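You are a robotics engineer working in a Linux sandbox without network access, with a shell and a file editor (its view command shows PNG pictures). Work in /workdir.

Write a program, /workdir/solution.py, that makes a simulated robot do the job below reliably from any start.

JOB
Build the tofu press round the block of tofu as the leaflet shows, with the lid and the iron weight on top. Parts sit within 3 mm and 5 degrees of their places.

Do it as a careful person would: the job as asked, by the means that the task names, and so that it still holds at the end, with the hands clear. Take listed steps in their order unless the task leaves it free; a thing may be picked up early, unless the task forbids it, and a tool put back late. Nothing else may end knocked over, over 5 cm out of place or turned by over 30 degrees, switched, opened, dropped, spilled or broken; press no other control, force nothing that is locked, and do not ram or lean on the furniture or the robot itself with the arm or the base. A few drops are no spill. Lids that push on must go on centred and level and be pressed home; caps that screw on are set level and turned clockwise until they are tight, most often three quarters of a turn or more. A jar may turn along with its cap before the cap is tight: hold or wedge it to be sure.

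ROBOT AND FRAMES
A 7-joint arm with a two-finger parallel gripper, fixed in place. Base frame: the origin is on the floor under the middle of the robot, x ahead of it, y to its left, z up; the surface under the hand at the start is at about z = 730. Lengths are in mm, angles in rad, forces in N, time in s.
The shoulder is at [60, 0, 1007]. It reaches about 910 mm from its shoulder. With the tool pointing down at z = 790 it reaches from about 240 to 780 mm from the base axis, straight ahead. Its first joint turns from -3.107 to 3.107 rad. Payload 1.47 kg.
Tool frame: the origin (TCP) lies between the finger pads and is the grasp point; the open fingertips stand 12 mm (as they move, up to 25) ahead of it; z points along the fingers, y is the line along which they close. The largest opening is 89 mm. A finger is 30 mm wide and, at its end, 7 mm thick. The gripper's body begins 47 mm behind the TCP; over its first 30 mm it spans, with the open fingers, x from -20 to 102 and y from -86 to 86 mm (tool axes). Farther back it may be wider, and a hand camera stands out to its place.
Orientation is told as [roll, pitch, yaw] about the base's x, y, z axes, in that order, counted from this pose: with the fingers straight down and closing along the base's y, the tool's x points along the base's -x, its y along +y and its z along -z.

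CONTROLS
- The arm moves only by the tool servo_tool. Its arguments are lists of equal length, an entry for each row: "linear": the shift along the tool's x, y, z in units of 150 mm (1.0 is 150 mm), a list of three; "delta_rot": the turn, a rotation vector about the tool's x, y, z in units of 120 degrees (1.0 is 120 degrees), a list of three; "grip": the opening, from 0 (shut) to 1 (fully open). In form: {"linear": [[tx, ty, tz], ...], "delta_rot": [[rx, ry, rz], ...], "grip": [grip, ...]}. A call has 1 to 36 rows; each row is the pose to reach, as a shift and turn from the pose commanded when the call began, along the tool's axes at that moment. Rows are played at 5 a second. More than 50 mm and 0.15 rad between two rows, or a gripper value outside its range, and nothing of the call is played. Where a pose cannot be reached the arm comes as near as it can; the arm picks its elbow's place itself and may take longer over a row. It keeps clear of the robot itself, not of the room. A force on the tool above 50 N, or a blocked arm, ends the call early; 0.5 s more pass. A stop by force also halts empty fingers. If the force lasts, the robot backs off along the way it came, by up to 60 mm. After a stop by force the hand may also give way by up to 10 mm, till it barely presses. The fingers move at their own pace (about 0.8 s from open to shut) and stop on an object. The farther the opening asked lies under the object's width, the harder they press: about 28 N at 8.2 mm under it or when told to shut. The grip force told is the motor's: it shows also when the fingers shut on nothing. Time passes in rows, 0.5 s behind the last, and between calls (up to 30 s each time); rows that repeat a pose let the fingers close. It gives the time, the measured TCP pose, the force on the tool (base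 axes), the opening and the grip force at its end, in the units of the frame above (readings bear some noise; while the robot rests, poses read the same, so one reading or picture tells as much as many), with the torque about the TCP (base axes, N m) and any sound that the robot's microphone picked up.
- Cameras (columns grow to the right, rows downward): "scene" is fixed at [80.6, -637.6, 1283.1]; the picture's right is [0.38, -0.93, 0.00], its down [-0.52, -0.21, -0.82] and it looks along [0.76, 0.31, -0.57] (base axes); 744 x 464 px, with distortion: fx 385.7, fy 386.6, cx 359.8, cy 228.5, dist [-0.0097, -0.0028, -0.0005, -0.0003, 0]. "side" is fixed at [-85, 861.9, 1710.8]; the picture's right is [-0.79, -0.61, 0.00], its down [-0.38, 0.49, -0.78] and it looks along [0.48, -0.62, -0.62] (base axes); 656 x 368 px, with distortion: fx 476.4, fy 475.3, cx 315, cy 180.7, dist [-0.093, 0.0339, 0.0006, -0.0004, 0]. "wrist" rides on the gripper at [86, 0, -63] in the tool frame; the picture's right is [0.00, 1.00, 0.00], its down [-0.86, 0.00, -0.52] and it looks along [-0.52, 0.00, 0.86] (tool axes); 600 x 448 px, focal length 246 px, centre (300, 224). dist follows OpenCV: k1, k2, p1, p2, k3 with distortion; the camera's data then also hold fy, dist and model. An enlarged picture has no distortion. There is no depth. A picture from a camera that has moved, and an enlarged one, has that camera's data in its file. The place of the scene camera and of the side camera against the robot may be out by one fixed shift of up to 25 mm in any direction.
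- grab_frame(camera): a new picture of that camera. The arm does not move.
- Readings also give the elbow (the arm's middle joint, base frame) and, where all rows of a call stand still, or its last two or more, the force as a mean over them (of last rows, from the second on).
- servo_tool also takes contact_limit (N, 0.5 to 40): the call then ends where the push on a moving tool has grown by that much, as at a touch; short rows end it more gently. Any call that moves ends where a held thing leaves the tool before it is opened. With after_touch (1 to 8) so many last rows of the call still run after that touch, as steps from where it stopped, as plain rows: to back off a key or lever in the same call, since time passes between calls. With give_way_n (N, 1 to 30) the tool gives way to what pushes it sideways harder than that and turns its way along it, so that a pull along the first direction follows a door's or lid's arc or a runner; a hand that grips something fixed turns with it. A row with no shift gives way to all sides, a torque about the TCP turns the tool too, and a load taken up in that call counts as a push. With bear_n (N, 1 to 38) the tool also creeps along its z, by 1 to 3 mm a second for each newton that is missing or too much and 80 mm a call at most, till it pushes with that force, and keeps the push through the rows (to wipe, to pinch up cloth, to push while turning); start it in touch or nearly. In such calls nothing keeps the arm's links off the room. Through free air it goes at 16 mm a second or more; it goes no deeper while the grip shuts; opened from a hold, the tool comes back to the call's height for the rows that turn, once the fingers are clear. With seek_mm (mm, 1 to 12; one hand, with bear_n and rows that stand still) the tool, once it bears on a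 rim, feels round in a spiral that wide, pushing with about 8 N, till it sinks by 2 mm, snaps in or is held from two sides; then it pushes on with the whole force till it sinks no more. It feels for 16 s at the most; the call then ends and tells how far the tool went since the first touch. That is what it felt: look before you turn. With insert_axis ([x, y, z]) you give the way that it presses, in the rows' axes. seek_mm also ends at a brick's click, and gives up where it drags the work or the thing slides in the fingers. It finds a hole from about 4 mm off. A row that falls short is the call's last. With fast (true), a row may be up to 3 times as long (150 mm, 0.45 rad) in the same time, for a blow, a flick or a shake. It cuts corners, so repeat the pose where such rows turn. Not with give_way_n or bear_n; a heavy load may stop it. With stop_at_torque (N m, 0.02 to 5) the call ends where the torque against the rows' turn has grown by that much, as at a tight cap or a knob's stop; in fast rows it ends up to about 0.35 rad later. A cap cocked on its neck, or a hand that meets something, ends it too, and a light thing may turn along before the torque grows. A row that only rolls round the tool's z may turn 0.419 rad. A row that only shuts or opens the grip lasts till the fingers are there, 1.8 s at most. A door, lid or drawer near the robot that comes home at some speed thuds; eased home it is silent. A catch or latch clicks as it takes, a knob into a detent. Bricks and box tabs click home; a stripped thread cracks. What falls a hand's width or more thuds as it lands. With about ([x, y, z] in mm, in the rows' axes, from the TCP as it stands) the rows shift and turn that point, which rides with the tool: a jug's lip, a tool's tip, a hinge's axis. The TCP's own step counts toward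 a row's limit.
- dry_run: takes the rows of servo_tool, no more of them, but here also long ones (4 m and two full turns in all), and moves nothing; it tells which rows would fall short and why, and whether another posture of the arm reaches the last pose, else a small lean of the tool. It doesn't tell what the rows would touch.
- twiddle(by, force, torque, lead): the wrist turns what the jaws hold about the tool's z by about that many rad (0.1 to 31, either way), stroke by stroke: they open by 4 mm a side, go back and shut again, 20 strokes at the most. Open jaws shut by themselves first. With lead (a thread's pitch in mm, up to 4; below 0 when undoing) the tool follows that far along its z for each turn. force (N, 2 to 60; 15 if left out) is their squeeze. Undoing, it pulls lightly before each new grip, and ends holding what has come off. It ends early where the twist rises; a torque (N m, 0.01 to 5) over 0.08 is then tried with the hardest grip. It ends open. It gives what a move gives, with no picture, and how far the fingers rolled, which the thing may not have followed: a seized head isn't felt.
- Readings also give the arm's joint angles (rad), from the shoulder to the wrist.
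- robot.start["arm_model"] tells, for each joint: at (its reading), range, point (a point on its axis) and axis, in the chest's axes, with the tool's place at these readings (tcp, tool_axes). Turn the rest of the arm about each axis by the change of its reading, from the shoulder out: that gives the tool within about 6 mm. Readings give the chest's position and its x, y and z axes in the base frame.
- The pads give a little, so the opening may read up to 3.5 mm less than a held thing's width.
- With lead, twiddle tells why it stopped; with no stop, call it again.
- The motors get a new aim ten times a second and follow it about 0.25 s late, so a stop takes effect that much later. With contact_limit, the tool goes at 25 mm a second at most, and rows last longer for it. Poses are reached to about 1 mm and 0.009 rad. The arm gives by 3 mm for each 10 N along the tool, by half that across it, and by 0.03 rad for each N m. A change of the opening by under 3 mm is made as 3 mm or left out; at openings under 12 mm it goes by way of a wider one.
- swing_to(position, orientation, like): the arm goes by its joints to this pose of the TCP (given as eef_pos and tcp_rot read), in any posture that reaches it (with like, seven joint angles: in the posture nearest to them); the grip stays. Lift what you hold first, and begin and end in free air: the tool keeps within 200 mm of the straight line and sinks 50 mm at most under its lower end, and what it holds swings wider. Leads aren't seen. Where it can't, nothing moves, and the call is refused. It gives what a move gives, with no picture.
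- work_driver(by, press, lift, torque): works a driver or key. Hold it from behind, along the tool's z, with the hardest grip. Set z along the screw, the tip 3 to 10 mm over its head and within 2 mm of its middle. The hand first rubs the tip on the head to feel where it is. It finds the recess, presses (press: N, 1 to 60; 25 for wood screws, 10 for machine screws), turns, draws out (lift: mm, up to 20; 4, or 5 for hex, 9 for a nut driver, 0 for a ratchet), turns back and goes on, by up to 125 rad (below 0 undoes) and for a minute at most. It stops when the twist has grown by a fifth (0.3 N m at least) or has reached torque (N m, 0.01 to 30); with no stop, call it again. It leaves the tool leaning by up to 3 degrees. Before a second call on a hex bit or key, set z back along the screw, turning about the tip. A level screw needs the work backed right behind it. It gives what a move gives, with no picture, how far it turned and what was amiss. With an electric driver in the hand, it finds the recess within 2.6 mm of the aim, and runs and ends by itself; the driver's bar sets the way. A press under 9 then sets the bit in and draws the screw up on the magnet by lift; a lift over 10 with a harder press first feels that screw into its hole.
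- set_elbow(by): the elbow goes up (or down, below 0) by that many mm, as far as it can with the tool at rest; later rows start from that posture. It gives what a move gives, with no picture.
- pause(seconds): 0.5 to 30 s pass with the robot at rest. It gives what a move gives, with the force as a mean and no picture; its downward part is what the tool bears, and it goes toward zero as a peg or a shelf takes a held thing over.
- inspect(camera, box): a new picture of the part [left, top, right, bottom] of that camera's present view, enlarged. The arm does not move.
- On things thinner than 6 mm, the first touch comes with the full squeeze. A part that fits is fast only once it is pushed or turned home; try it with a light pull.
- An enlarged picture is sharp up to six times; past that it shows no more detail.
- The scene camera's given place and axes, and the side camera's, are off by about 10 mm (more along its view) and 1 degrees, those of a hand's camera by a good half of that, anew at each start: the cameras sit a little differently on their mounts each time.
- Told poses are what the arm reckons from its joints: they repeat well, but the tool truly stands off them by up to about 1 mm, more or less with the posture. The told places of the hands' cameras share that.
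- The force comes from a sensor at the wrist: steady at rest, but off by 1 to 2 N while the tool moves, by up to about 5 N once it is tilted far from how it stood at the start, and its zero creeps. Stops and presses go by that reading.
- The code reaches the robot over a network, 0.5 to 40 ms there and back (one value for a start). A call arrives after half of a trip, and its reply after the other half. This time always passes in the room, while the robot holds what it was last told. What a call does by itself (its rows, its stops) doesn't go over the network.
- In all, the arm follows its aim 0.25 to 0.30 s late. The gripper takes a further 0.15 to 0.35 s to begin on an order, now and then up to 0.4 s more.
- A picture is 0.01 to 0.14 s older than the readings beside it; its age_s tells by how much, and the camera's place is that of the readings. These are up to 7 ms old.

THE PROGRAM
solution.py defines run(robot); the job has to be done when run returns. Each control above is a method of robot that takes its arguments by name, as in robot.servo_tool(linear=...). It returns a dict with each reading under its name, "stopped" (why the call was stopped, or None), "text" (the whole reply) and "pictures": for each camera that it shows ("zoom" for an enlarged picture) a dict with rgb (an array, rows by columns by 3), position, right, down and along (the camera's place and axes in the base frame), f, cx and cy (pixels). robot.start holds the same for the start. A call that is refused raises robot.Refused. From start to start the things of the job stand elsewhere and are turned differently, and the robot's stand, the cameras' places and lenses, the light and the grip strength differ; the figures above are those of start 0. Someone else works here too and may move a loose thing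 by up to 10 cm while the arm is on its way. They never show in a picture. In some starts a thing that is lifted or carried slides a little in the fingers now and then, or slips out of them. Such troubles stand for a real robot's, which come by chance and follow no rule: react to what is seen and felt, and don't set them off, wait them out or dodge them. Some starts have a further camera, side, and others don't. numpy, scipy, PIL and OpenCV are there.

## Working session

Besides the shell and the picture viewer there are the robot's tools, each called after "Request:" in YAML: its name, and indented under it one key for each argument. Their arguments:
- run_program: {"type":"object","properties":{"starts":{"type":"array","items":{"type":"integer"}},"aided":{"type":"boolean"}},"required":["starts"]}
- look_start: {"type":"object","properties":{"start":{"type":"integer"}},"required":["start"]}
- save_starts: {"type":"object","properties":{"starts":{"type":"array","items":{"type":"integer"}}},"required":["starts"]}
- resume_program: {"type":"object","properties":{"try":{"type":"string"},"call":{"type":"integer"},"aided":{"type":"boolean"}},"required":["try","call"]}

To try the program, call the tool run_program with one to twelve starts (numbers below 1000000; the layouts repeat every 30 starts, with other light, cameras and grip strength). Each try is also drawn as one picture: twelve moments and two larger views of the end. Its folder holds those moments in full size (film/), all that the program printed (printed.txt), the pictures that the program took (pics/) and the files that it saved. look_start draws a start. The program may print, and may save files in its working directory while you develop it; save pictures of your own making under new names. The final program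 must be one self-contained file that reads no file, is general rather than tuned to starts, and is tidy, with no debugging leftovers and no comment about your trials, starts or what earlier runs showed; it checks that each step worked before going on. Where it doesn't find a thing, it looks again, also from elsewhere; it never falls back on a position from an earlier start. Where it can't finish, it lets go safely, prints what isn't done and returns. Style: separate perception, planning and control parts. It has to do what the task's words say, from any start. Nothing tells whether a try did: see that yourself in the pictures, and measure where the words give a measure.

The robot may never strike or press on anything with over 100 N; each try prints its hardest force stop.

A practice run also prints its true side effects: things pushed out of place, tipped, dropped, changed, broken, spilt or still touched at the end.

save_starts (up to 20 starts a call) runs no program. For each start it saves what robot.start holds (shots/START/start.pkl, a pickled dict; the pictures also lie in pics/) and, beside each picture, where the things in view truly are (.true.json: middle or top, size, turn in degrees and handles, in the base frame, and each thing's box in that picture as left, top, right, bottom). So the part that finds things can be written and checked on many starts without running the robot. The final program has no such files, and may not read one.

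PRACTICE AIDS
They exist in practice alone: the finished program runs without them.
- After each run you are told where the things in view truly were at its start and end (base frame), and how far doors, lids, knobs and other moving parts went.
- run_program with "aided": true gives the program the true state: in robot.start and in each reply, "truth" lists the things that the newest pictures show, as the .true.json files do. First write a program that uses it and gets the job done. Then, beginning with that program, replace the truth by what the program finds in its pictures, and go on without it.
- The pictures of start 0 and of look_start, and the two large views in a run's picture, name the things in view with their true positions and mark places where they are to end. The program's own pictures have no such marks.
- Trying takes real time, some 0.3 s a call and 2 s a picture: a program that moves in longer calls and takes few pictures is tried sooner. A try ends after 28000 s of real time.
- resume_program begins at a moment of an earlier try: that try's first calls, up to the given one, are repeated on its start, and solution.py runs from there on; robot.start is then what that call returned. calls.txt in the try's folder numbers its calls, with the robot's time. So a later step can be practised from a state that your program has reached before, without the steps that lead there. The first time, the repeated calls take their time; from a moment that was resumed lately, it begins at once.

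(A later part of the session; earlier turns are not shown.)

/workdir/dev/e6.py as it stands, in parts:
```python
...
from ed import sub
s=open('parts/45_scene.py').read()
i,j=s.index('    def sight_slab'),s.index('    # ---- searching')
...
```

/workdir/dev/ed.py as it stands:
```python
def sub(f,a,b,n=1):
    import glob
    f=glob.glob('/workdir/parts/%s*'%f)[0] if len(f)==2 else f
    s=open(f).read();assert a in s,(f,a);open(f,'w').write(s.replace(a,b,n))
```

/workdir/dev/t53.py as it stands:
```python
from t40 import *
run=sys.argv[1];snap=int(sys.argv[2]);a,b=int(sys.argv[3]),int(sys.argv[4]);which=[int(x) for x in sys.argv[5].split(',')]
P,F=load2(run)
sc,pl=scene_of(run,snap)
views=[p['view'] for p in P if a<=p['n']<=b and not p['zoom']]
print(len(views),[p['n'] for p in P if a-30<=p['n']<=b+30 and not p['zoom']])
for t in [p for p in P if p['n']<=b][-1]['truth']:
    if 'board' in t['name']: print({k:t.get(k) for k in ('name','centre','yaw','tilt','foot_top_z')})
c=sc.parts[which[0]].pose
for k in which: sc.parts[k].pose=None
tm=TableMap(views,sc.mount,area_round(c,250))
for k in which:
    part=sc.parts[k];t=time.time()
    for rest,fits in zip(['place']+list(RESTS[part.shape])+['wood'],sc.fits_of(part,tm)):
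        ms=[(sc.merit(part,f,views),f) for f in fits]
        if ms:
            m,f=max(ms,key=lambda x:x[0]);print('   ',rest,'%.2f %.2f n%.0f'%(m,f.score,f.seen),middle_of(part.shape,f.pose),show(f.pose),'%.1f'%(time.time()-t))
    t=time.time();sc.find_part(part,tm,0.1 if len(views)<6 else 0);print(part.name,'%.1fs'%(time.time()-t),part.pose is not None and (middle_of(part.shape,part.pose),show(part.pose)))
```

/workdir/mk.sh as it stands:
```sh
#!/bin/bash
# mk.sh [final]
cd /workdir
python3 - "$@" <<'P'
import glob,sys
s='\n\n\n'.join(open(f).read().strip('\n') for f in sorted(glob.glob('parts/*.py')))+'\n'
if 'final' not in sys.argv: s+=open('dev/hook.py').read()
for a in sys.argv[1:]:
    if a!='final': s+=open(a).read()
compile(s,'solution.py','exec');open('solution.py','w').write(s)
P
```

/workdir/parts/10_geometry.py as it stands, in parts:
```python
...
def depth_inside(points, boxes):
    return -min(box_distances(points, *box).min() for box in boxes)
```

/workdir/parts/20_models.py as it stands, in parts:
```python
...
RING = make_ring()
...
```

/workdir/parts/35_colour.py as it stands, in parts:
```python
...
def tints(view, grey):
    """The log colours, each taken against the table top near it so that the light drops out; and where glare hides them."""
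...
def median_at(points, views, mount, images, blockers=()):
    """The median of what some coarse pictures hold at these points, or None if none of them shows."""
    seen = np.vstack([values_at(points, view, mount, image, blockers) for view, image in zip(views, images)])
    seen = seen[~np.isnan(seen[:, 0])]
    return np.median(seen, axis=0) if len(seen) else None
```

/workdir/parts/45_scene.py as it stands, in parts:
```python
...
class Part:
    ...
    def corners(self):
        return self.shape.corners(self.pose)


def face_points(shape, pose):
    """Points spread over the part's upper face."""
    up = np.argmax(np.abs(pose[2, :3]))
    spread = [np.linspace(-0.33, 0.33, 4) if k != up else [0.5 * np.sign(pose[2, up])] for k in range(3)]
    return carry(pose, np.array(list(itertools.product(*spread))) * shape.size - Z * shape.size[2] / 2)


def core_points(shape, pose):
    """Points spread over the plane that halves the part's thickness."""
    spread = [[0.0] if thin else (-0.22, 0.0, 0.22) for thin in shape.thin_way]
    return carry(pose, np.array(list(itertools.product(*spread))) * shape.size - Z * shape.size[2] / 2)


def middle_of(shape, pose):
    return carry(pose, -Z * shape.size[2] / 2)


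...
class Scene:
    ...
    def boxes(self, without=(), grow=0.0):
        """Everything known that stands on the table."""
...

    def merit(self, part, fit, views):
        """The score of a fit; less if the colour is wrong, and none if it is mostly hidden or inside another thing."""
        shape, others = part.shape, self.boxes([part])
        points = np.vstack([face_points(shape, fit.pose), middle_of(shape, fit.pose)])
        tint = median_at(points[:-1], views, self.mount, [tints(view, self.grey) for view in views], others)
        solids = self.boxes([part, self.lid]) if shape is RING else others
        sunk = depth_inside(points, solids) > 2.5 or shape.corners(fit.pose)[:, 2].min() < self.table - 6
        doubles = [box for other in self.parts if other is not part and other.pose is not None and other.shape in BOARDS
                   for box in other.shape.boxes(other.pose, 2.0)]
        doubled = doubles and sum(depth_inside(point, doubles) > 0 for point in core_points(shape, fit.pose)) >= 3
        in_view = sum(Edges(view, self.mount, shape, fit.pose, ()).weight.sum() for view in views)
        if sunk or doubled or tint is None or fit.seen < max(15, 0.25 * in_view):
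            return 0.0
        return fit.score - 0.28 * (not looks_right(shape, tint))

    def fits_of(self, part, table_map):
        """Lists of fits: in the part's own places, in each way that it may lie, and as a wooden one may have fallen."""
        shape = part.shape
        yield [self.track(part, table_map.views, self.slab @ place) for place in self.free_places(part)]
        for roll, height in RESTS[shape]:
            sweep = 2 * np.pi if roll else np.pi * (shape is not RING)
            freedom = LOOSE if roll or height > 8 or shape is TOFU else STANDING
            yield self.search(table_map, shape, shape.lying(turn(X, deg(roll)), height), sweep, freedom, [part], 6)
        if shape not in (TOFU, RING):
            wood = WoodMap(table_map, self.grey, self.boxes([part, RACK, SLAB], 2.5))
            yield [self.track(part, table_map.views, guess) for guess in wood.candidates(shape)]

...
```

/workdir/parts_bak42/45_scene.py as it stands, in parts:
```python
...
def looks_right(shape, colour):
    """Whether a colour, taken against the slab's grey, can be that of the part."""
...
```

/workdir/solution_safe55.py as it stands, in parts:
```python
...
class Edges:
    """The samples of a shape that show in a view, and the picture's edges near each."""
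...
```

```bash
cd /workdir; cat parts/55_grips.py parts/60_plan.py
```

```text
# =============================================================================
# Planning: the ways to hold each part
# =============================================================================

TWO_WAYS, ALL_ROUND = deg([0, 180]), deg(np.arange(0, 360, 15))
PAD = np.array([(x, 0, z) for x in np.linspace(-15, 15, 31) for z in np.linspace(-36, 0, 37)])
FLAT_DEPTH = 7.3


class Handling:
    """How a kind of part is gripped from above and put in.

    width: across the grip. opening: on the way in. top, depth: the fingers reach
    that deep under that height. offsets, spins: the grips to choose from; the first offset
    is the best, which for a long board is one that lets the camera see down its end.
    hovers: the heights over its place at which it is lined up. push, overshoot: it is
    seated with that force at most, and aimed that far under its place.
    """

    def __init__(self, width, opening, top, depth, offsets, spins, hovers, push, overshoot):
        self.width, self.opening, self.top, self.depth = width, opening, top, depth
        self.offsets, self.spins, self.hovers, self.push, self.overshoot = offsets, spins, hovers, push, overshoot


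HANDLING = {
    TOFU: Handling(56, FULL_OPENING, 0, 38, (0, -8, 8), TWO_WAYS, (45, 12), 2.0, 2.0),
    LONG: Handling(9, 36, 0, 15.5, (-20, -30, 0, 15, 30), TWO_WAYS, (70, 14), 10.0, 1.8),
    SHORT: Handling(9, 36, 0, 15.5, (0,), TWO_WAYS, (80, 41), 10.0, 1.8),
    LID: Handling(18, 50, PEG_HEIGHT, 38, (0,), ALL_ROUND, (60, 30), 2.0, 0.0),
    RING: Handling(56, FULL_OPENING, 0, 23, (0,), ALL_ROUND, (68, 14), 3.0, 0.5),
}


class Grip:
    """A way to hold a part.

    pose: the tool in the part's frame. width: between the pads. opening, parting: on
    the way in and out. settle: how the part moves as the fingers shut on it.
    shallow: only the fingertips hold it.
    """

    def __init__(self, shape, pose, width, opening, parting, cost, settle=np.eye(4), shallow=False):
        self.shape, self.pose, self.cost, self.settle, self.shallow = shape, pose, cost, settle, shallow
        self.width, self.opening, self.parting = width, opening, parting
        self.play = 0.03 if shallow else 0.02 if shape is TOFU else 0.005

    def tool(self, part):
        return part.pose @ self.settle @ self.pose

    def squared(self, pose):
        """The nearest tool pose in the part's frame at which both pads lie flat on it."""
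        on_barrel = self.shape in (LID, RING) and abs(self.pose[2, 1]) < 0.5
        across = unit(pose[:3, 1] * (1, 1, 0)) if on_barrel else self.pose[:3, 1]
        slip = self.pose[:3, 3] @ self.pose[:3, 1] - pose[:3, 3] @ across
        return rigid(rotation(np.cross(pose[:3, 1], across)) @ pose[:3, :3], pose[:3, 3] + slip * across)


def pinch(width, depth, backward, pitch):
    """The tool over a face at z = 0 that its fingers pass by `depth`, and the x of the pad's points below the face."""
    pose = tool_pose(NONE, np.pi * backward, deg(pitch))
    pad = carry(pose, PAD + Z * fingertip(width))
    drop = -depth - pad[:, 2].min()
    return raised(pose, drop), pad[pad[:, 2] + drop < 0, 0]


def pitch_cost(pitch):
    return 0.4 * abs(pitch) - 0.3 * min(pitch, 0)


def top_grips(shape):
    """Grips from above, with which a part can go into its place. The fingers may tip a board toward them."""
    handling = HANDLING[shape]
    leans = (0, -3, 3, -5, 5, -7, 7, -10, 10) if shape in BOARDS else (0,)
    for pitch in range(-10, 56, 5):
        pose, bite = pinch(handling.width, handling.depth + 2 * abs(np.sin(deg(pitch))), False, pitch)
        for offset, spin, lean in itertools.product(handling.offsets, handling.spins, leans):
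            tipped = about((0, -np.sign(lean) * THICKNESS / 2, -shape.size[2]), turn(X, deg(lean)))
            yield Grip(shape, level(0, 0, handling.top, spin) @ shift(offset - bite.mean()) @ pose, handling.width,
                       handling.opening, handling.width + 12,
                       pitch_cost(pitch) + 0.2 * abs(offset - handling.offsets[0]) + 2.0 * abs(lean), tipped)


def fingertip_touches():
    """The (cost, pose) pairs of the shut fingers just over the middle of a face."""
    for pitch, spin in itertools.product((0, 15, 30, 45), ALL_ROUND[::6]):
        pose, bite = pinch(0, 1.0, False, pitch)
        yield pitch_cost(pitch), turn(Z, spin) @ shift(-bite.mean(), 0, 6) @ pose


def flat_grips(board):
    """Grips on a board that lies on a face: across its height, or across the tab between a slot and its end.

    A board held by a tab can be turned upright.
    """
    length, _, height = board.size
    tab = length / 2 - board.slot_x - SLOT_WIDTH / 2
    outward = Z if board.slots_up else -Z
    for side, backward, pitch in itertools.product((-1, 1), (False, True), range(-25, 61, 5)):
        normal = Y * side
        face = rigid(np.c_[np.cross(Z, normal), Z, normal], normal * THICKNESS / 2 - Z * height / 2)
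        pose, bite = pinch(height, FLAT_DEPTH, backward, pitch)
        for offset in (0, -20, 20):
            yield Grip(board, face @ shift(offset - bite.mean()) @ pose, height, FULL_OPENING, FULL_OPENING,
                       pitch_cost(pitch) + 0.25 * abs(offset), shallow=True)
        pose, bite = pinch(tab, FLAT_DEPTH, backward, pitch)
        for end in (-1, 1):
            place = normal * THICKNESS / 2 + X * end * (length - tab) / 2 - Z * SLOT_DEPTH
            face = rigid(np.c_[outward, np.cross(normal, outward), normal], place)
            start = max(2.5, 14 - np.ptp(bite) / 2) if board.slots_up else 2.5
            yield Grip(board, face @ shift(start - bite.min()) @ pose, tab, tab + 2.8, tab + 2.8,
                       15 + 0.1 * abs(pitch) - 0.3 * min(pitch, 0), shallow=True)


def edge_grips(shape):
    """Grips across the thickness of a part that stands or leans on an edge; by the fingertips, if little of it is free."""
    normal, is_round = shape.thin_way, shape is RING
    width = normal @ shape.size
    opening = min(width + 24, FULL_OPENING)
    depths = {TOFU: (34,), RING: (22,)}.get(shape, (22, 13, FLAT_DEPTH))
    for angle, depth in itertools.product(ALL_ROUND[::1 if is_round else 6], depths):
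        outward = rotation(normal * angle) @ X
        along = np.cross(normal, outward)
        reach, span = (RING_RADIUS, 0) if is_round else np.abs([outward @ shape.size, along @ shape.size]) / 2
        edge = rigid(np.c_[along, normal, outward], outward * reach - Z * shape.size[2] / 2)
        pitches = (0,) if is_round else range(-45, 46, 15)
        for backward, pitch, offset in itertools.product((False, True), pitches, {0, -0.6 * span, 0.6 * span}):
            pose, bite = pinch(width, depth, backward, pitch)
            cost = 0.3 * abs(pitch) + 0.2 * abs(offset) + 0.1 * reach + (depths[0] - depth) * (1.5 + 0.1 * abs(pitch))
            yield Grip(shape, edge @ shift(offset - bite.mean()) @ pose, width, opening, opening, cost, shallow=depth < 15)


def dragging_grips(tofu):
    """Grips that reach farther than one that lifts: near the tofu's end, leaning over it, or at a slant.

    Fingers that shut at a slant turn the tofu.
    """
    breadth, depth = tofu.size[1], 40.0
    for pitch, roll in itertools.product(range(0, 61, 10), (0, -15, 15, -21, 21, -26, 26)):
        cos, sin = np.cos(deg(roll)), abs(np.sin(deg(roll)))
        width = breadth * cos + depth * sin
        pose, bite = pinch(width, (depth * cos - breadth * sin) / 2, False, pitch)
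        pose = shift(-bite.mean(), 0, -depth / 2) @ turn(X, deg(roll)) @ pose
        for offset, slant, spin in itertools.product((0, 20, 35), (0, -12, 12, -24, 24), TWO_WAYS):
            end = turn(Z, spin) @ shift(offset)
            cost = 0.2 * pitch + 0.5 * abs(roll) + 0.1 * offset + 0.6 * abs(slant)
            yield Grip(tofu, end @ pose, width, FULL_OPENING, FULL_OPENING, cost, about(end[:3, 3], turn(Z, deg(slant))))
# =============================================================================
# Planning: clearance, routes and the choice of a grip
# =============================================================================

INSERT, REST, DRAG, SHOVE = "insert", "rest", "drag", "shove"


def box_points(low, high, spacing):
    """Points on the faces of a box."""
    axes = [np.linspace(a, b, int(np.ceil((b - a) / spacing)) + 1) for a, b in zip(low, high)]
    grid = np.stack(np.meshgrid(*axes), -1).reshape(-1, 3)
    return grid[np.any(np.isclose(grid, low) | np.isclose(grid, high), axis=1)]


def solid_points(boxes, spacing):
    return np.vstack([carry(pose, box_points(-half, half, spacing)) for pose, half in boxes])


HAND_BODY = np.vstack([box_points((-20, -86, -77), (20, 86, -47), 18), box_points((20, -45, -90), (105, 45, -47), 18),
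                       box_points((-55, -60, -170), (60, 60, -77), 25), box_points((-50, -50, -300), (50, 50, -170), 35)])


@functools.lru_cache(maxsize=64)
def hand_points(opening):
    return np.vstack([solid_points(finger_boxes(np.eye(4), opening), 8), HAND_BODY])


def clearance(points, boxes, table):
    """The least distance of the points from the boxes and the table; below zero where they collide."""
    least = points[:, 2].min() - table
    low, high = points.min(0), points.max(0)
    for pose, half in boxes:
        if np.linalg.norm(np.clip(pose[:3, 3], low, high) - pose[:3, 3]) - np.linalg.norm(half) < least:
            least = min(least, box_distances(points, pose, half).min())
    return least


def cheapest(options, further_cost, bound=np.inf):
    """The (cost, choice) pair that is cheapest once its further cost, which takes time to work out, is added."""
    best = bound, None
    for cost, choice in sorted(options, key=lambda option: option[0]):
        if cost >= best[0]:
            break
        cost += further_cost(choice)
        if cost < best[0]:
            best = cost, choice
    return best


class Planner:
    def __init__(self, scene, kinematics):
        self.scene, self.kinematics = scene, kinematics

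    def room(self, points, poses, without=()):
        cloud = np.vstack([carry(pose, points) for pose in poses])
        return clearance(cloud, self.scene.boxes(without), self.scene.table)

    # ---- routes

    def within_reach(self, tool, margin=8.0):
        """The pose, moved toward the robot or away from it as far as its reach calls for."""
        far, near = self.kinematics.margins(tool)
        way = unit((self.kinematics.shoulder - tool[:3, 3]) * (1, 1, 0)) * (1 if far < near else -1)
        for distance in range(0, 300, 2):
            pose = shift(*way * distance) @ tool
            if self.kinematics.spare_reach(pose) >= margin:
                return pose
        return tool

    def rise(self, tool, height, step=12.0):
        """A path straight up, which bends only where the reach ends."""
        heights = np.linspace(0, height, int(height / step) + 2)[1:]
        return [self.within_reach(raised(tool, h), 2.5) for h in heights]

    def route(self, start, end, opening, part=None, step=30.0):
        """A path for the hand, and the part that it holds, that is within reach and keeps clear; or None."""
        points, held = hand_points(opening), np.eye(4)
        if part is not None:
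            held = inverse(start) @ part.pose
            points = np.vstack([points, solid_points(part.shape.boxes(held), 15)])
        needed = min(15.0, *(self.room(points, [pose], [part]) - 2 for pose in (start, end)))
        reach = min(3.0, *(self.kinematics.spare_reach(pose) - 0.5 for pose in (start, end)))
        best = 12.0, None
        for rise, radius in ((None, None), (0, None), (0, 620), (40, 620), (40, 520), (100, 520), (180, 450)):
            stops = [start, end]
            if rise is not None:
                top = max(start[2, 3], end[2, 3]) + rise
                middle = [self.within_reach(self.at_radius(raised(p, top - p[2, 3]), radius)) for p in stops]
                stops = [start, *middle, end]
            path = [pose for a, b in zip(stops, stops[1:]) if gap(a, b)[0] > 1 or b is end
                    for pose in self.kinematics.path(a, b, step, held)]
            short = max(0, reach - min(map(self.kinematics.spare_reach, path)))
            short += 100 * max(0, max(abs(self.kinematics.wrist_turn(p)) for p in path[1:]) - 2.95)
            short += max(0, needed - min(self.room(points, path[i:i + 3], [part]) for i in range(0, len(path), 3)))
            if short < best[0]:
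                best = short, path
            if short == 0:
                break
        return best[1]

    @staticmethod
    def at_radius(tool, radius):
        distance = np.hypot(*tool[:2, 3])
        if radius is None or distance <= radius:
            return tool
        return shift(*tool[:2, 3] * (radius / distance - 1)) @ tool

    # ---- what a pose costs

    def reach_cost(self, tools):
        """The cost of a set of tool poses to the arm; infinite if one is out of its reach."""
        spare = min(map(self.kinematics.spare_reach, tools))
        wrist = max(abs(self.kinematics.wrist_turn(tool)) for tool in tools)
        tilted = any(tool[2, 2] > -np.cos(MAX_TOOL_TILT) or leans_toward_wall(tool) for tool in tools)
        if spare < 3 or wrist > MAX_WRIST_TURN or tilted:
            return np.inf
        return 0.6 * max(0, 18 - spare) + 4 * max(0, 7 - spare) + 8 * max(0, wrist - 2.0) + 0.5 * wrist

    def room_cost(self, tools, opening, part):
        """The cost of how near the hand comes to anything but the part; infinite if it collides."""
        room = self.room(hand_points(opening), tools, [part])
        return np.inf if room < 1.0 else 0.8 * max(0, 15 - room) + 3 * max(0, 4 - room)

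    def pick_cost(self, part, grip):
        tool = grip.tool(part)
        if depth_inside(carry(tool, hand_points(grip.opening)), part.shape.boxes(part.pose)) > -1.0:
            return np.inf
        if depth_inside(carry(tool, hand_points(grip.width)), self.scene.boxes([part, SLAB, RACK])) > 0:
            return np.inf
        failures = sum(np.all(np.less(gap(grip.pose, pose), (12, 0.2))) for pose in part.failed_grips)
        way_in = [tool, raised(tool, 18), backed(tool, 25), backed(tool, 55)]
        if self.kinematics.margins(way_in[-1])[1] < 0:
            return np.inf
        return 20 * failures + self.room_cost(way_in, grip.opening, part)

    # ---- where a held part can go: each gives the least cost, and the choice or None

    def goal(self, place, spin):
        return self.scene.slab @ place @ turn(Z, spin)

    def best_place(self, part, grip, grasp):
        """A free place in the press, and which way round the part goes in."""
        def tools(choice):
            tool = self.goal(*choice) @ grasp
            return [tool, raised(tool, HANDLING[part.shape].hovers[0] + 10), backed(tool, 30)]

        spins = ALL_ROUND if part.shape is RING else TWO_WAYS
        options = [(self.reach_cost(tools(choice)) + 8 - 0.01 * np.hypot(*self.goal(*choice)[:2, 3]), choice)
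                   for choice in itertools.product(self.scene.free_places(part), spins)]
        return cheapest(options, lambda choice: self.room_cost(tools(choice), grip.parting, part))

    @staticmethod
    def attitudes(shape, grasp):
        """The (cost, attitude) pairs in which a held part can be left: upright, flat, or leaning so that it tips flat."""
        plain = [(80 * abs(roll), turn(X, roll * np.pi / 2)) for roll in ((0, 1, -1) if shape in BOARDS else (0,))]
        plain = [(cost, attitude) for cost, attitude in plain if (attitude @ grasp)[2, 2] < -np.cos(MAX_TOOL_TILT)]
        if plain:
            return plain
        leaning = [turn(X, deg(roll)) @ tool_pose(NONE, 0, deg(pitch)) @ inverse(grasp)
                   for roll, pitch in itertools.product((-45, 45), (0, 20))]
        ups = [attitude[2, :3] @ shape.thin_way for attitude in leaning]
        return [(100, attitude) for attitude, up in zip(leaning, ups) if (up if shape is LID else abs(up)) > 0.6]

    def best_rest(self, part, grip, grasp):
        """A pose on a bare spot of the table; a board that cannot stand there is laid so that its tab is in reach."""
        shape, options = part.shape, []
        radius = np.hypot(*shape.size[::2]) / 2
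        for detour, attitude in self.attitudes(shape, grasp):
            lying = shape.lying(attitude, self.scene.table)
            for (room, spot), yaw in itertools.product(self.scene.spots, ALL_ROUND[::2]):
                rest = level(*spot[:2], 0, yaw) @ lying
                tool = rest @ grasp
                cost = detour + self.reach_cost([tool, raised(tool, 90)]) + max(0, radius + 30 - room)
                cost += 2 * abs(self.kinematics.wrist_turn(tool))
                if detour and shape in BOARDS:
                    by_tab = tool_pose(spot, np.arctan2(rest[1, 2], rest[0, 2]), deg(50))
                    cost += min(self.reach_cost([by_tab, backed(by_tab, 90)]), 100)
                if room > radius - 10:
                    options.append((cost, rest))

        def further_cost(rest):
            room = clearance(solid_points(shape.boxes(rest), 15), self.scene.boxes([part]), -np.inf)
            return np.inf if room < 15 else max(0, 50 - room) + self.room_cost([rest @ grasp], grip.parting, part)

        return cheapest(options, further_cost)

    def best_drag(self, part, grip, grasp):
        """A tool pose on the way to which the tofu slides nearer and turns its end to the robot."""
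        start = part.pose @ grip.settle
        inward = unit((self.kinematics.shoulder - start[:3, 3]) * (1, 1, 0))
        outline, options = solid_points(part.shape.boxes(np.eye(4)), 15), []
        for distance, heading, yaw in itertools.product((30, 70, 120), deg([0, -35, 35]), deg([0, -20, 20, -40, 40])):
            end = shift(*rotation(Z * heading) @ inward * distance) @ start @ turn(Z, yaw)
            cost = 0.3 * (130 - distance * np.cos(heading)) + 25 * abs(end[:3, 1] @ inward)
            options.append((cost, end @ grasp))

        def further_cost(end):
            path = self.kinematics.path(start @ grasp, end, 8, inverse(grasp))
            cloud = np.vstack([carry(tool @ inverse(grasp), outline) for tool in path[::3]])
            if clearance(cloud, self.scene.boxes([part]), -np.inf) < 5:
                return np.inf
            return self.reach_cost(path[2:]) + self.room_cost(path[::3], grip.parting, part)

        return cheapest(options, further_cost)

    def best_touch(self, part, move):
        """A tool pose from which the fingertips can bear on the upper face of a part and draw it along."""
        def way(tool):
            return [raised(tool, 45), *(shift(*move * share) @ tool for share in np.linspace(0, 1, 4))]

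        face = level(*face_points(part.shape, part.pose).mean(0), yaw_of(part.pose))
        options = [(cost + self.reach_cost(way(face @ pose)), face @ pose) for cost, pose in fingertip_touches()]
        return cheapest(options, lambda tool: self.room_cost(way(tool), 0, part))

    def best_shove(self, part):
        """A shift that brings a part into the open, and within easy reach. A board on its edge can only go lengthways."""
        points, boxes = solid_points(part.shape.boxes(part.pose), 12), self.scene.boxes([part])
        middle, options = middle_of(part.shape, part.pose), []
        needed = min(clearance(points, boxes, -np.inf), 5.0) - 2.0
        if abs(part.pose[2, :3] @ part.shape.thin_way) > np.cos(deg(35)):
            moves = [rotation(Z * heading) @ X * distance for distance in (40, 80, 120) for heading in ALL_ROUND]
        else:
            moves = [unit(part.pose[:3, 0] * (1, 1, 0)) * distance for distance in (-65, 65) if part.shape in BOARDS]
        for move in moves:
            rooms = [clearance(points + move * share, boxes, -np.inf) for share in np.linspace(0.1, 1, 6)]
            if min(rooms) > needed:
                beyond = max(0, abs(np.hypot(*(middle + move)[:2]) - 520) - 80)
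                options.append((max(0, 60 - rooms[-1]) + 0.1 * np.linalg.norm(move) + 0.4 * beyond, move))
        return cheapest(options, lambda move: self.best_touch(part, move)[0])

    def overhead_view(self):
        """A tool pose whose camera stands straight over the slab, with the slab's long way across the picture."""
        slab = self.scene.slab
        tools = [view_pose(slab[:3, 3], yaw_of(slab) + deg(yaw), deg(15), 270, deg(16)) for yaw in (90, -90)]
        return self.within_reach(min(tools, key=lambda tool: abs(self.kinematics.wrist_turn(tool))))

    # ---- the choice of a grip

    def plan(self, part):
        """The cost, grip and purpose of the best next move of a part; one that no grip fits has to be shoved."""
        shape = part.shape
        ways = [(0, INSERT, top_grips, self.best_place), (50, REST, top_grips, self.best_rest),
                (75, REST, edge_grips, self.best_rest)]
        if shape in BOARDS:
            ways.append((60, REST, flat_grips, self.best_rest))
        if shape is TOFU:
            ways.append((90, DRAG, dragging_grips, self.best_drag))
        best = np.inf, None, None
        for detour, purpose, grips, onward in ways:
            def further_cost(grip):
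                cost = self.pick_cost(part, grip)
                return cost + onward(part, grip, grip.pose)[0] if cost < np.inf else cost

            if detour < best[0]:
                options = [(detour + grip.cost + self.reach_cost([grip.tool(part), raised(grip.tool(part), 15)]), grip)
                           for grip in grips(shape)]
                cost, grip = cheapest(options, further_cost, best[0])
                if grip is not None:
                    best = cost, grip, purpose
        return best if best[1] else (1000 + self.best_shove(part)[0], None, SHOVE)
```

```bash
cd /workdir; export PYTHONPATH=$PYTHONPATH:/workdir:/workdir/dev; python3 - <<'P'
from ed import sub
import re
s=open('parts/45_scene.py').read()
a=s.index('    def merit(self');b=s.index('    def fits_of(self')
s=s[:a]+'''    def is_taken(self, part, pose):
        """Whether a part in this pose would be sunk in the table or another thing, or be a board that is known already."""
        shape = part.shape
        points = np.vstack([face_points(shape, pose), middle_of(shape, pose)])
        solids = self.boxes([part, self.lid] if shape is RING else [part])
        if depth_inside(points, solids) > 2.5 or shape.corners(pose)[:, 2].min() < self.table - 6:
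            return True
        others = [board.shape.boxes(board.pose, 2.0) for board in self.boards if board is not part and board.pose is not None]
        return any(sum(depth_inside(point, boxes) > 0 for point in core_points(shape, pose)) >= 3 for boxes in others)

    def merit(self, part, fit, views):
        """The score of a fit; less if the colour is wrong, and none if it is mostly hidden or its place is taken."""
        shape, images = part.shape, [tints(view, self.grey) for view in views]
        tint = median_at(face_points(shape, fit.pose), views, self.mount, images, self.boxes([part]))
        in_view = sum(Edges(view, self.mount, shape, fit.pose, ()).weight.sum() for view in views)
        if tint is None or fit.seen < max(15, 0.25 * in_view) or self.is_taken(part, fit.pose):
            return 0.0
        return fit.score - 0.28 * (not looks_right(shape, tint))

'''+s[b:]
open('parts/45_scene.py','w').write(s)
P
cd dev; python3 t53.py 061_start126 72 98 106 1 2>&1 | tail -1; cd ..; ./mk.sh; cat sm
```

```text
long board 12.2s (array([326.924, 228.477, 735.262]), '[313.37 192.03 732.31] yaw -20.40 tilt 94.34')
#!/bin/bash
# sm RUN... : short summary
for r in "$@"; do echo "== $r"; grep -E "^> (take|nudge_tofu|seat|take_stock|unfold|survey|views_round|set_down|drag|give_up)|^!|HOME|bear_n|left the tool|sound|Traceback|Error|^real" /workdir/runs/$r/log.txt | sed -E 's/\(0.00 0.00 0.00 \| 0.00 0.00 0.00\)//; s/ servo rows / r/; s/ err .*//; s/ yaw .*//; s/\.([0-9])[0-9]/.\1/g' | awk '/^> seat/{n++;next} /^!/{t=$0; sub(/^! Trouble in [a-z_]* /,"",t); if(t==l)next; l=t; print; next} {l=""} /HOME (adopt|inspect_press) .* True/&&!V{next} {print}' V=$V | cut -c1-150; done
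```

Request:
run_program:
  starts: [134,135,136,137,138,139,150,151,152,153,154,155]
  aided: true

```text
start 134: the program ran to its end; ended at 480 s after 293 calls; force stops 0; side effects: none; picture: runs/065_start134/film.png
truly, at the start (base frame, mm): grooved stone slab middle [494.0, 100.0, 743.0], turned 30.0 degrees; firm tofu block middle [554.0, -172.0, 763.0], turned -39.0 degrees; long mould board middle [665.0, 353.0, 777.0], turned -79.0 degrees; short mould board middle [563.0, 333.0, 773.0], turned -79.0 degrees; long mould board middle [716.0, 364.0, 777.0], turned -79.0 degrees; short mould board middle [614.0, 343.0, 773.0], turned -79.0 degrees; pressing lid middle [750.0, -37.0, 765.0], turned -32.0 degrees; iron ring weight middle [703.0, -188.0, 745.0], turned 48.0 degrees; blue tofu plate middle [568.0, -122.0, 734.0], turned -91.0 degrees
truly, at the end (base frame, mm): grooved stone slab middle [494.0, 100.0, 743.0], turned 30.0 degrees; firm tofu block middle [496.0, 101.0, 780.0], turned 29.0 degrees; long mould board middle [512.0, 68.0, 787.0], turned 30.0 degrees; short mould board middle [549.0, 131.0, 791.0], turned 119.0 degrees; long mould board middle [476.0, 132.0, 787.0], turned 30.0 degrees; short mould board middle [440.0, 69.0, 791.0], turned 120.0 degrees; pressing lid middle [494.0, 100.0, 839.0], turned 30.0 degrees; iron ring weight middle [494.0, 99.0, 831.0], turned -2.0 degrees; blue tofu plate middle [568.0, -122.0, 734.0], turned -91.0 degrees; board holder middle [639.0, 348.0, 740.0], turned -78.0 degrees
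Done: the press is built, with the lid and the weight on top.

start 135: the program ran to its end; ended at 500 s after 324 calls; force stops 0; side effects: none; picture: runs/065_start135/film.png
truly, at the start (base frame, mm): grooved stone slab middle [660.0, -35.0, 743.0], turned -149.0 degrees; firm tofu block middle [403.0, -244.0, 763.0], turned -157.0 degrees; long mould board middle [597.0, 202.0, 777.0], turned -91.0 degrees; short mould board middle [493.0, 204.0, 773.0], turned -91.0 degrees; long mould board middle [649.0, 201.0, 777.0], turned -91.0 degrees; short mould board middle [545.0, 203.0, 773.0], turned -91.0 degrees; pressing lid middle [749.0, -271.0, 765.0], turned 36.0 degrees; iron ring weight middle [578.0, -400.0, 745.0], turned -149.0 degrees; board holder middle [571.0, 203.0, 740.0], turned -91.0 degrees; blue tofu plate middle [459.0, -210.0, 734.0], turned -93.0 degrees
truly, at the end (base frame, mm): grooved stone slab middle [660.0, -35.0, 743.0], turned -149.0 degrees; firm tofu block middle [660.0, -36.0, 780.0], turned -149.0 degrees; long mould board middle [678.0, -67.0, 787.0], turned -149.0 degrees; short mould board middle [713.0, -3.0, 791.0], turned 121.0 degrees; long mould board middle [641.0, -4.0, 787.0], turned -149.0 degrees; short mould board middle [606.0, -68.0, 791.0], turned 121.0 degrees; pressing lid middle [660.0, -35.0, 839.0], turned 30.0 degrees; iron ring weight middle [660.0, -36.0, 831.0], turned -167.0 degrees; leaflet middle [916.0, 39.0, 863.0], turned -95.0 degrees; board holder middle [571.0, 203.0, 740.0], turned -91.0 degrees; blue tofu plate middle [459.0, -210.0, 734.0], turned -93.0 degrees
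Trying again: the tofu is not where it was.
Done: the press is built, with the lid and the weight on top.

start 136: the program ran to its end; ended at 515 s after 319 calls; force stops 0; side effects: none; picture: runs/065_start136/film.png
truly, at the start (base frame, mm): grooved stone slab middle [532.0, 133.0, 743.0], turned 14.0 degrees; firm tofu block middle [535.0, -324.0, 754.0], turned 0.0 degrees; long mould board middle [571.0, 433.0, 777.0], turned -71.0 degrees; short mould board middle [473.0, 400.0, 773.0], turned -71.0 degrees; long mould board middle [621.0, 450.0, 777.0], turned -71.0 degrees; short mould board middle [522.0, 417.0, 773.0], turned -71.0 degrees; pressing lid middle [732.0, -130.0, 765.0], turned 165.0 degrees; iron ring weight middle [696.0, -16.0, 745.0], turned -170.0 degrees; board holder middle [547.0, 425.0, 740.0], turned -71.0 degrees
truly, at the end (base frame, mm): grooved stone slab middle [532.0, 133.0, 743.0], turned 14.0 degrees; firm tofu block middle [533.0, 133.0, 780.0], turned 15.0 degrees; long mould board middle [541.0, 98.0, 787.0], turned -166.0 degrees; short mould board middle [592.0, 149.0, 791.0], turned -76.0 degrees; long mould board middle [523.0, 169.0, 787.0], turned 14.0 degrees; short mould board middle [472.0, 118.0, 791.0], turned 104.0 degrees; pressing lid middle [532.0, 133.0, 839.0], turned -166.0 degrees; iron ring weight middle [532.0, 134.0, 831.0], turned -20.0 degrees; blue tofu plate middle [555.0, -90.0, 734.0], turned -90.0 degrees; board holder middle [547.0, 425.0, 740.0], turned -71.0 degrees; leaflet middle [940.0, 195.0, 863.0], turned -91.0 degrees
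Trying again: the lid is not where it was.
Done: the press is built, with the lid and the weight on top.

start 137: the program ran to its end; ended at 489 s after 305 calls; force stops 0; side effects: none; picture: runs/065_start137/film.png
truly, at the start (base frame, mm): grooved stone slab middle [505.0, 27.0, 743.0], turned 10.0 degrees; firm tofu block middle [336.0, -229.0, 759.0], turned -161.0 degrees; long mould board middle [698.0, 251.0, 777.0], turned -114.0 degrees; short mould board middle [604.0, 294.0, 773.0], turned -114.0 degrees; long mould board middle [746.0, 230.0, 777.0], turned -114.0 degrees; short mould board middle [651.0, 273.0, 773.0], turned -114.0 degrees; pressing lid middle [735.0, -188.0, 765.0], turned 176.0 degrees; iron ring weight middle [813.0, -351.0, 745.0], turned -90.0 degrees; board holder middle [675.0, 262.0, 740.0], turned -114.0 degrees
truly, at the end (base frame, mm): grooved stone slab middle [505.0, 27.0, 743.0], turned 10.0 degrees; firm tofu block middle [504.0, 28.0, 780.0], turned -170.0 degrees; long mould board middle [500.0, 63.0, 787.0], turned -171.0 degrees; short mould board middle [567.0, 38.0, 791.0], turned 99.0 degrees; long mould board middle [512.0, -9.0, 787.0], turned 9.0 degrees; short mould board middle [444.0, 17.0, 791.0], turned 99.0 degrees; pressing lid middle [505.0, 27.0, 839.0], turned -170.0 degrees; iron ring weight middle [506.0, 26.0, 831.0], turned -141.0 degrees; blue tofu plate middle [425.0, -187.0, 734.0], turned -84.0 degrees; board holder middle [678.0, 260.0, 740.0], turned -114.0 degrees
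Trying again: the tofu is not where it was.
Done: the press is built, with the lid and the weight on top.

start 138: the program ran to its end; ended at 487 s after 308 calls; force stops 0; side effects: none; picture: runs/065_start138/film.png
truly, at the start (base frame, mm): grooved stone slab middle [636.0, 114.0, 743.0], turned -10.0 degrees; firm tofu block middle [853.0, -229.0, 754.0], turned -86.0 degrees; long mould board middle [542.0, 350.0, 777.0], turned -75.0 degrees; short mould board middle [442.0, 323.0, 773.0], turned -75.0 degrees; long mould board middle [593.0, 363.0, 777.0], turned -75.0 degrees; short mould board middle [492.0, 337.0, 773.0], turned -75.0 degrees; pressing lid middle [739.0, -100.0, 765.0], turned 123.0 degrees; iron ring weight middle [517.0, -317.0, 745.0], turned -93.0 degrees; blue tofu plate middle [555.0, -140.0, 734.0], turned -90.0 degrees; board holder middle [517.0, 343.0, 740.0], turned -75.0 degrees
truly, at the end (base frame, mm): grooved stone slab middle [636.0, 114.0, 743.0], turned -10.0 degrees; firm tofu block middle [636.0, 114.0, 780.0], turned -10.0 degrees; long mould board middle [641.0, 150.0, 787.0], turned 170.0 degrees; short mould board middle [697.0, 104.0, 791.0], turned -99.0 degrees; long mould board middle [629.0, 78.0, 787.0], turned 170.0 degrees; short mould board middle [574.0, 124.0, 791.0], turned -100.0 degrees; pressing lid middle [635.0, 113.0, 839.0], turned 170.0 degrees; iron ring weight middle [636.0, 113.0, 831.0], turned 35.0 degrees; leaflet middle [935.0, 62.0, 863.0], turned -90.0 degrees; blue tofu plate middle [555.0, -140.0, 734.0], turned -90.0 degrees; board holder middle [519.0, 344.0, 740.0], turned -75.0 degrees
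Done: the press is built, with the lid and the weight on top.

start 139: the program ran to its end; ended at 661 s after 391 calls; force stops 0; side effects: none; picture: runs/065_start139/film.png
truly, at the start (base frame, mm): grooved stone slab middle [587.0, 53.0, 743.0], turned -132.0 degrees; firm tofu block middle [451.0, -150.0, 760.0], turned -151.0 degrees; long mould board middle [592.0, 324.0, 777.0], turned -118.0 degrees; short mould board middle [500.0, 373.0, 773.0], turned -118.0 degrees; long mould board middle [638.0, 300.0, 777.0], turned -118.0 degrees; short mould board middle [546.0, 348.0, 773.0], turned -118.0 degrees; pressing lid middle [751.0, -281.0, 765.0], turned 39.0 degrees; iron ring weight middle [616.0, -342.0, 745.0], turned 96.0 degrees; board holder middle [569.0, 336.0, 740.0], turned -118.0 degrees
truly, at the end (base frame, mm): grooved stone slab middle [587.0, 53.0, 743.0], turned -132.0 degrees; firm tofu block middle [587.0, 52.0, 780.0], turned -132.0 degrees; long mould board middle [560.0, 77.0, 787.0], turned -132.0 degrees; short mould board middle [630.0, 99.0, 791.0], turned 138.0 degrees; long mould board middle [615.0, 28.0, 787.0], turned -132.0 degrees; short mould board middle [546.0, 6.0, 791.0], turned 138.0 degrees; pressing lid middle [587.0, 53.0, 839.0], turned 47.0 degrees; iron ring weight middle [588.0, 54.0, 831.0], turned 77.0 degrees; blue tofu plate middle [539.0, -178.0, 734.0], turned -83.0 degrees; leaflet middle [923.0, 16.0, 863.0], turned -94.0 degrees; board holder middle [569.0, 336.0, 740.0], turned -118.0 degrees
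Trying again: the long board slipped out of the fingers.
Trying again: the lid slipped out of the fingers.
Done: the press is built, with the lid and the weight on top.

start 150: the program ran to its end; ended at 477 s after 311 calls; force stops 0; side effects: none; picture: runs/065_start150/film.png
truly, at the start (base frame, mm): grooved stone slab middle [660.0, 30.0, 743.0], turned 66.0 degrees; firm tofu block middle [387.0, 31.0, 754.0], turned -17.0 degrees; long mould board middle [658.0, 294.0, 777.0], turned -121.0 degrees; short mould board middle [569.0, 347.0, 773.0], turned -121.0 degrees; long mould board middle [703.0, 268.0, 777.0], turned -121.0 degrees; short mould board middle [613.0, 320.0, 773.0], turned -121.0 degrees; pressing lid middle [682.0, -251.0, 765.0], turned -84.0 degrees; iron ring weight middle [601.0, -315.0, 745.0], turned 179.0 degrees; blue tofu plate middle [555.0, -190.0, 734.0], turned -90.0 degrees
truly, at the end (base frame, mm): grooved stone slab middle [660.0, 30.0, 743.0], turned 66.0 degrees; firm tofu block middle [660.0, 30.0, 780.0], turned 66.0 degrees; long mould board middle [692.0, 15.0, 787.0], turned -114.0 degrees; short mould board middle [684.0, 87.0, 791.0], turned 156.0 degrees; long mould board middle [625.0, 44.0, 787.0], turned -114.0 degrees; short mould board middle [633.0, -28.0, 791.0], turned 156.0 degrees; pressing lid middle [659.0, 29.0, 839.0], turned -115.0 degrees; iron ring weight middle [659.0, 30.0, 831.0], turned -169.0 degrees; leaflet middle [926.0, -17.0, 863.0], turned -90.0 degrees; blue tofu plate middle [555.0, -190.0, 734.0], turned -90.0 degrees; board holder middle [635.0, 307.0, 740.0], turned -121.0 degrees
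Done: the press is built, with the lid and the weight on top.

start 151: the program ran to its end; ended at 524 s after 326 calls; force stops 0; side effects: none; picture: runs/065_start151/film.png
truly, at the start (base frame, mm): grooved stone slab middle [467.0, 138.0, 743.0], turned -108.0 degrees; firm tofu block middle [441.0, -81.0, 762.0], turned 147.0 degrees; long mould board middle [535.0, 436.0, 777.0], turned -61.0 degrees; short mould board middle [443.0, 386.0, 773.0], turned -61.0 degrees; long mould board middle [580.0, 461.0, 777.0], turned -61.0 degrees; short mould board middle [489.0, 411.0, 773.0], turned -61.0 degrees; pressing lid middle [751.0, -153.0, 765.0], turned 135.0 degrees; iron ring weight middle [657.0, 183.0, 745.0], turned -49.0 degrees; blue tofu plate middle [498.0, -111.0, 734.0], turned -87.0 degrees; board holder middle [512.0, 424.0, 740.0], turned -61.0 degrees
truly, at the end (base frame, mm): grooved stone slab middle [467.0, 138.0, 743.0], turned -108.0 degrees; firm tofu block middle [468.0, 138.0, 780.0], turned -108.0 degrees; long mould board middle [502.0, 126.0, 787.0], turned -109.0 degrees; short mould board middle [487.0, 197.0, 791.0], turned 161.0 degrees; long mould board middle [432.0, 149.0, 787.0], turned -109.0 degrees; short mould board middle [447.0, 78.0, 791.0], turned 161.0 degrees; pressing lid middle [468.0, 138.0, 839.0], turned 70.0 degrees; iron ring weight middle [468.0, 138.0, 831.0], turned -41.0 degrees; blue tofu plate middle [499.0, -111.0, 734.0], turned -87.0 degrees; board holder middle [511.0, 423.0, 740.0], turned -62.0 degrees
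Trying again: the ring weight slipped out of the fingers.
Done: the press is built, with the lid and the weight on top.

start 152: the program ran to its end; ended at 443 s after 290 calls; force stops 0; side effects: none; picture: runs/065_start152/film.png
truly, at the start (base frame, mm): grooved stone slab middle [513.0, 75.0, 743.0], turned -27.0 degrees; firm tofu block middle [410.0, -113.0, 763.0], turned 116.0 degrees; long mould board middle [617.0, 339.0, 777.0], turned -93.0 degrees; short mould board middle [514.0, 345.0, 773.0], turned -93.0 degrees; long mould board middle [669.0, 336.0, 777.0], turned -93.0 degrees; short mould board middle [566.0, 342.0, 773.0], turned -93.0 degrees; pressing lid middle [748.0, -180.0, 765.0], turned 85.0 degrees; iron ring weight middle [716.0, 55.0, 745.0], turned -75.0 degrees; blue tofu plate middle [454.0, -153.0, 734.0], turned -98.0 degrees
truly, at the end (base frame, mm): grooved stone slab middle [513.0, 75.0, 743.0], turned -27.0 degrees; firm tofu block middle [513.0, 74.0, 780.0], turned 153.0 degrees; long mould board middle [529.0, 108.0, 787.0], turned 153.0 degrees; short mould board middle [568.0, 47.0, 791.0], turned -117.0 degrees; long mould board middle [496.0, 43.0, 787.0], turned -27.0 degrees; short mould board middle [457.0, 103.0, 791.0], turned -117.0 degrees; pressing lid middle [513.0, 75.0, 839.0], turned 153.0 degrees; iron ring weight middle [512.0, 75.0, 831.0], turned -26.0 degrees; blue tofu plate middle [454.0, -154.0, 734.0], turned -98.0 degrees; board holder middle [593.0, 341.0, 740.0], turned -93.0 degrees; leaflet middle [923.0, 55.0, 863.0], turned -96.0 degrees
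Done: the press is built, with the lid and the weight on top.

start 153: the program ran to its end; ended at 598 s after 350 calls; force stops 0; side effects: none; picture: runs/065_start153/film.png
truly, at the start (base frame, mm): grooved stone slab middle [511.0, -15.0, 743.0], turned 173.0 degrees; firm tofu block middle [746.0, 31.0, 754.0], turned 111.0 degrees; long mould board middle [637.0, 244.0, 777.0], turned -115.0 degrees; short mould board middle [542.0, 288.0, 773.0], turned -115.0 degrees; long mould board middle [684.0, 223.0, 777.0], turned -115.0 degrees; short mould board middle [590.0, 266.0, 773.0], turned -115.0 degrees; pressing lid middle [842.0, -353.0, 765.0], turned -172.0 degrees; iron ring weight middle [664.0, -271.0, 745.0], turned 110.0 degrees; board holder middle [613.0, 255.0, 740.0], turned -115.0 degrees
truly, at the end (base frame, mm): grooved stone slab middle [511.0, -15.0, 743.0], turned 173.0 degrees; firm tofu block middle [512.0, -15.0, 780.0], turned 172.0 degrees; long mould board middle [516.0, 21.0, 787.0], turned 173.0 degrees; short mould board middle [573.0, -23.0, 791.0], turned 83.0 degrees; long mould board middle [507.0, -51.0, 787.0], turned 173.0 degrees; short mould board middle [449.0, -7.0, 791.0], turned -97.0 degrees; pressing lid middle [511.0, -15.0, 839.0], turned 172.0 degrees; iron ring weight middle [511.0, -15.0, 831.0], turned -136.0 degrees; blue tofu plate middle [555.0, -240.0, 734.0], turned -90.0 degrees; board holder middle [613.0, 255.0, 740.0], turned -115.0 degrees; leaflet middle [921.0, -52.0, 863.0], turned -88.0 degrees
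Trying again: the short board slipped out of the fingers.
Trying again: the ring weight slipped out of the fingers.
Done: the press is built, with the lid and the weight on top.

start 154: the program ran to its end; ended at 497 s after 319 calls; force stops 0; side effects: none; picture: runs/065_start154/film.png
truly, at the start (base frame, mm): grooved stone slab middle [580.0, 90.0, 743.0], turned -90.0 degrees; firm tofu block middle [377.0, -43.0, 754.0], turned -30.0 degrees; long mould board middle [561.0, 328.0, 777.0], turned -76.0 degrees; short mould board middle [460.0, 303.0, 773.0], turned -76.0 degrees; long mould board middle [612.0, 341.0, 777.0], turned -76.0 degrees; short mould board middle [511.0, 316.0, 773.0], turned -76.0 degrees; pressing lid middle [742.0, 116.0, 765.0], turned -62.0 degrees; iron ring weight middle [737.0, -301.0, 745.0], turned 43.0 degrees; blue tofu plate middle [555.0, -140.0, 734.0], turned -90.0 degrees; board holder middle [536.0, 322.0, 740.0], turned -76.0 degrees
truly, at the end (base frame, mm): grooved stone slab middle [580.0, 90.0, 743.0], turned -90.0 degrees; firm tofu block middle [580.0, 90.0, 780.0], turned 90.0 degrees; long mould board middle [617.0, 90.0, 787.0], turned -90.0 degrees; short mould board middle [580.0, 153.0, 791.0], turned 180.0 degrees; long mould board middle [543.0, 90.0, 787.0], turned -90.0 degrees; short mould board middle [580.0, 27.0, 791.0], turned 180.0 degrees; pressing lid middle [580.0, 90.0, 839.0], turned -91.0 degrees; iron ring weight middle [580.0, 90.0, 831.0], turned 67.0 degrees; blue tofu plate middle [555.0, -140.0, 734.0], turned -90.0 degrees; board holder middle [535.0, 322.0, 740.0], turned -76.0 degrees; leaflet middle [919.0, 11.0, 863.0], turned -91.0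 degrees
Trying again: the short board slipped out of the fingers.
Done: the press is built, with the lid and the weight on top.

start 155: the program ran to its end; ended at 568 s after 359 calls; force stops 0; side effects: none; picture: runs/065_start155/film.png
truly, at the start (base frame, mm): grooved stone slab middle [397.0, -15.0, 743.0], turned 120.0 degrees; firm tofu block middle [839.0, -363.0, 754.0], turned 124.0 degrees; long mould board middle [678.0, 247.0, 777.0], turned -106.0 degrees; short mould board middle [578.0, 277.0, 773.0], turned -106.0 degrees; long mould board middle [728.0, 233.0, 777.0], turned -106.0 degrees; short mould board middle [628.0, 262.0, 773.0], turned -106.0 degrees; pressing lid middle [745.0, -133.0, 765.0], turned -139.0 degrees; iron ring weight middle [607.0, 1.0, 745.0], turned 65.0 degrees
truly, at the end (base frame, mm): grooved stone slab middle [397.0, -15.0, 743.0], turned 120.0 degrees; firm tofu block middle [397.0, -15.0, 780.0], turned 120.0 degrees; long mould board middle [428.0, 4.0, 787.0], turned 120.0 degrees; short mould board middle [428.0, -68.0, 791.0], turned -150.0 degrees; long mould board middle [365.0, -32.0, 787.0], turned -60.0 degrees; short mould board middle [366.0, 40.0, 791.0], turned -150.0 degrees; pressing lid middle [397.0, -14.0, 839.0], turned -60.0 degrees; iron ring weight middle [397.0, -15.0, 831.0], turned 99.0 degrees; blue tofu plate middle [555.0, -240.0, 734.0], turned -90.0 degrees; board holder middle [652.0, 255.0, 740.0], turned -106.0 degrees
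Trying again: the short board slipped out of the fingers.
Done: the press is built, with the lid and the weight on top.
```

```bash
cd /workdir; export PYTHONPATH=$PYTHONPATH:/workdir:/workdir/dev; python3 dev/fin.py '065_*'; cat dev/fin.py
```

```text
065_start134 to  2.2,-0.1! L -0.4,-0.2  L  0.4, 0.2  S  0.6,-0.7  S  0.2, 0.2  li  0.0, 0.0  ri -0.5,-0.9 
065_start135 to  0.5, 0.9  L  1.1, 0.2  L  0.3, 0.1  S  0.6,-0.1  S  0.8, 0.5  li  0.0, 0.0  ri  0.5, 0.9 
065_start136 to  1.0,-0.2  L  0.3, 0.4  L -0.0, 0.6  S -0.4, 1.0  S  0.7,-0.0  li  0.0, 0.0  ri  0.2, 1.0 
065_start137 to -0.8, 1.2  L  1.3,-0.2  L  0.6,-0.2  S  0.5, 0.1  S  0.7, 0.7  li  0.0, 0.0  ri  0.8,-1.2 
065_start138 to  0.0, 0.0  L -1.3,-0.2  L -0.6,-0.2  S -0.7, 0.7  S -0.3,-0.9  li -0.8,-1.2  ri  0.2,-1.0 
065_start139 to  0.7, 0.7  L  0.2, 0.4  L -0.2, 1.0  S -0.5, 1.2  S -0.1, 1.0  li  0.0, 0.0  ri -1.4, 0.1 
065_start150 to  0.0, 0.0  L -0.7, 1.2  L -1.4, 1.2  S -0.7, 1.3  S -1.5, 1.1  li -1.3, 0.5  ri -0.4, 0.9 
065_start151 to -0.3, 1.0  L  0.6, 0.5  L  0.4,-0.2  S  0.2, 0.8  S  0.7,-0.5  li -0.3, 1.0  ri -0.3, 1.0 
065_start152 to  0.5,-0.9  L -0.7, 0.2  L -0.6, 0.3  S -0.8, 0.0  S -0.1,-0.5  li  0.0, 0.0  ri -0.9,-0.5 
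065_start153 to -1.0,-0.1  L -0.6, 0.2  L -0.4,-0.3  S -0.0, 0.4  S  0.0,-0.4  li  0.0, 0.0  ri  0.0, 0.0 
065_start154 to  0.0, 0.0  L  0.0, 0.5  L -0.0,-0.5  S -0.5, 0.0  S  0.5,-0.0  li  0.0, 0.0  ri  0.0, 0.0 
065_start155 to  0.0, 0.0  L  1.0, 0.2  L  1.3,-0.3  S  1.1,-0.3  S  0.6,-0.7  li  0.9,-0.5  ri  0.0, 0.0 
import pickle,sys,glob,numpy as np,os
# fin.py GLOB... : final true offsets in the slab's frame
np.set_printoptions(precision=1,suppress=True,linewidth=200)
for g in sys.argv[1:]:
  for d in sorted(glob.glob(f'/workdir/runs/{g}/log.pkl')):
    D=pickle.load(open(d,'rb'));T={}
    for p in D['pics'][-3:]:
        G={}
        for t in p['truth'] or []: G.setdefault(t['name'],[]).append(t)
        for k,v in G.items():
            if len(v)>=len(T.get(k,[])): T[k]=v
    if 'grooved stone slab' not in T: continue
    s=T['grooved stone slab'][0];a=np.radians(s['yaw']);R=np.array([[np.cos(a),np.sin(a)],[-np.sin(a),np.cos(a)]])
    o=lambda t:R@(np.array(t['centre'][:2])-s['centre'][:2])
    out=[]
    for k in ('firm tofu block','long mould board','short mould board','pressing lid','iron ring weight'):
        for t in T.get(k,[]):
            v=o(t)
            if 'long' in k: v[1]-=36.5*np.sign(v[1])
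            if 'short' in k: v[0]-=62.5*np.sign(v[0])
            out.append('%s %4.1f,%4.1f%s'%(k.split()[0][0].upper() if 'mould' in k else k.split()[1][:2],*v,'!' if np.hypot(*v)>2.2 else ' '))
    print('%-12s'%d.split('/')[-2],' '.join(out))
```

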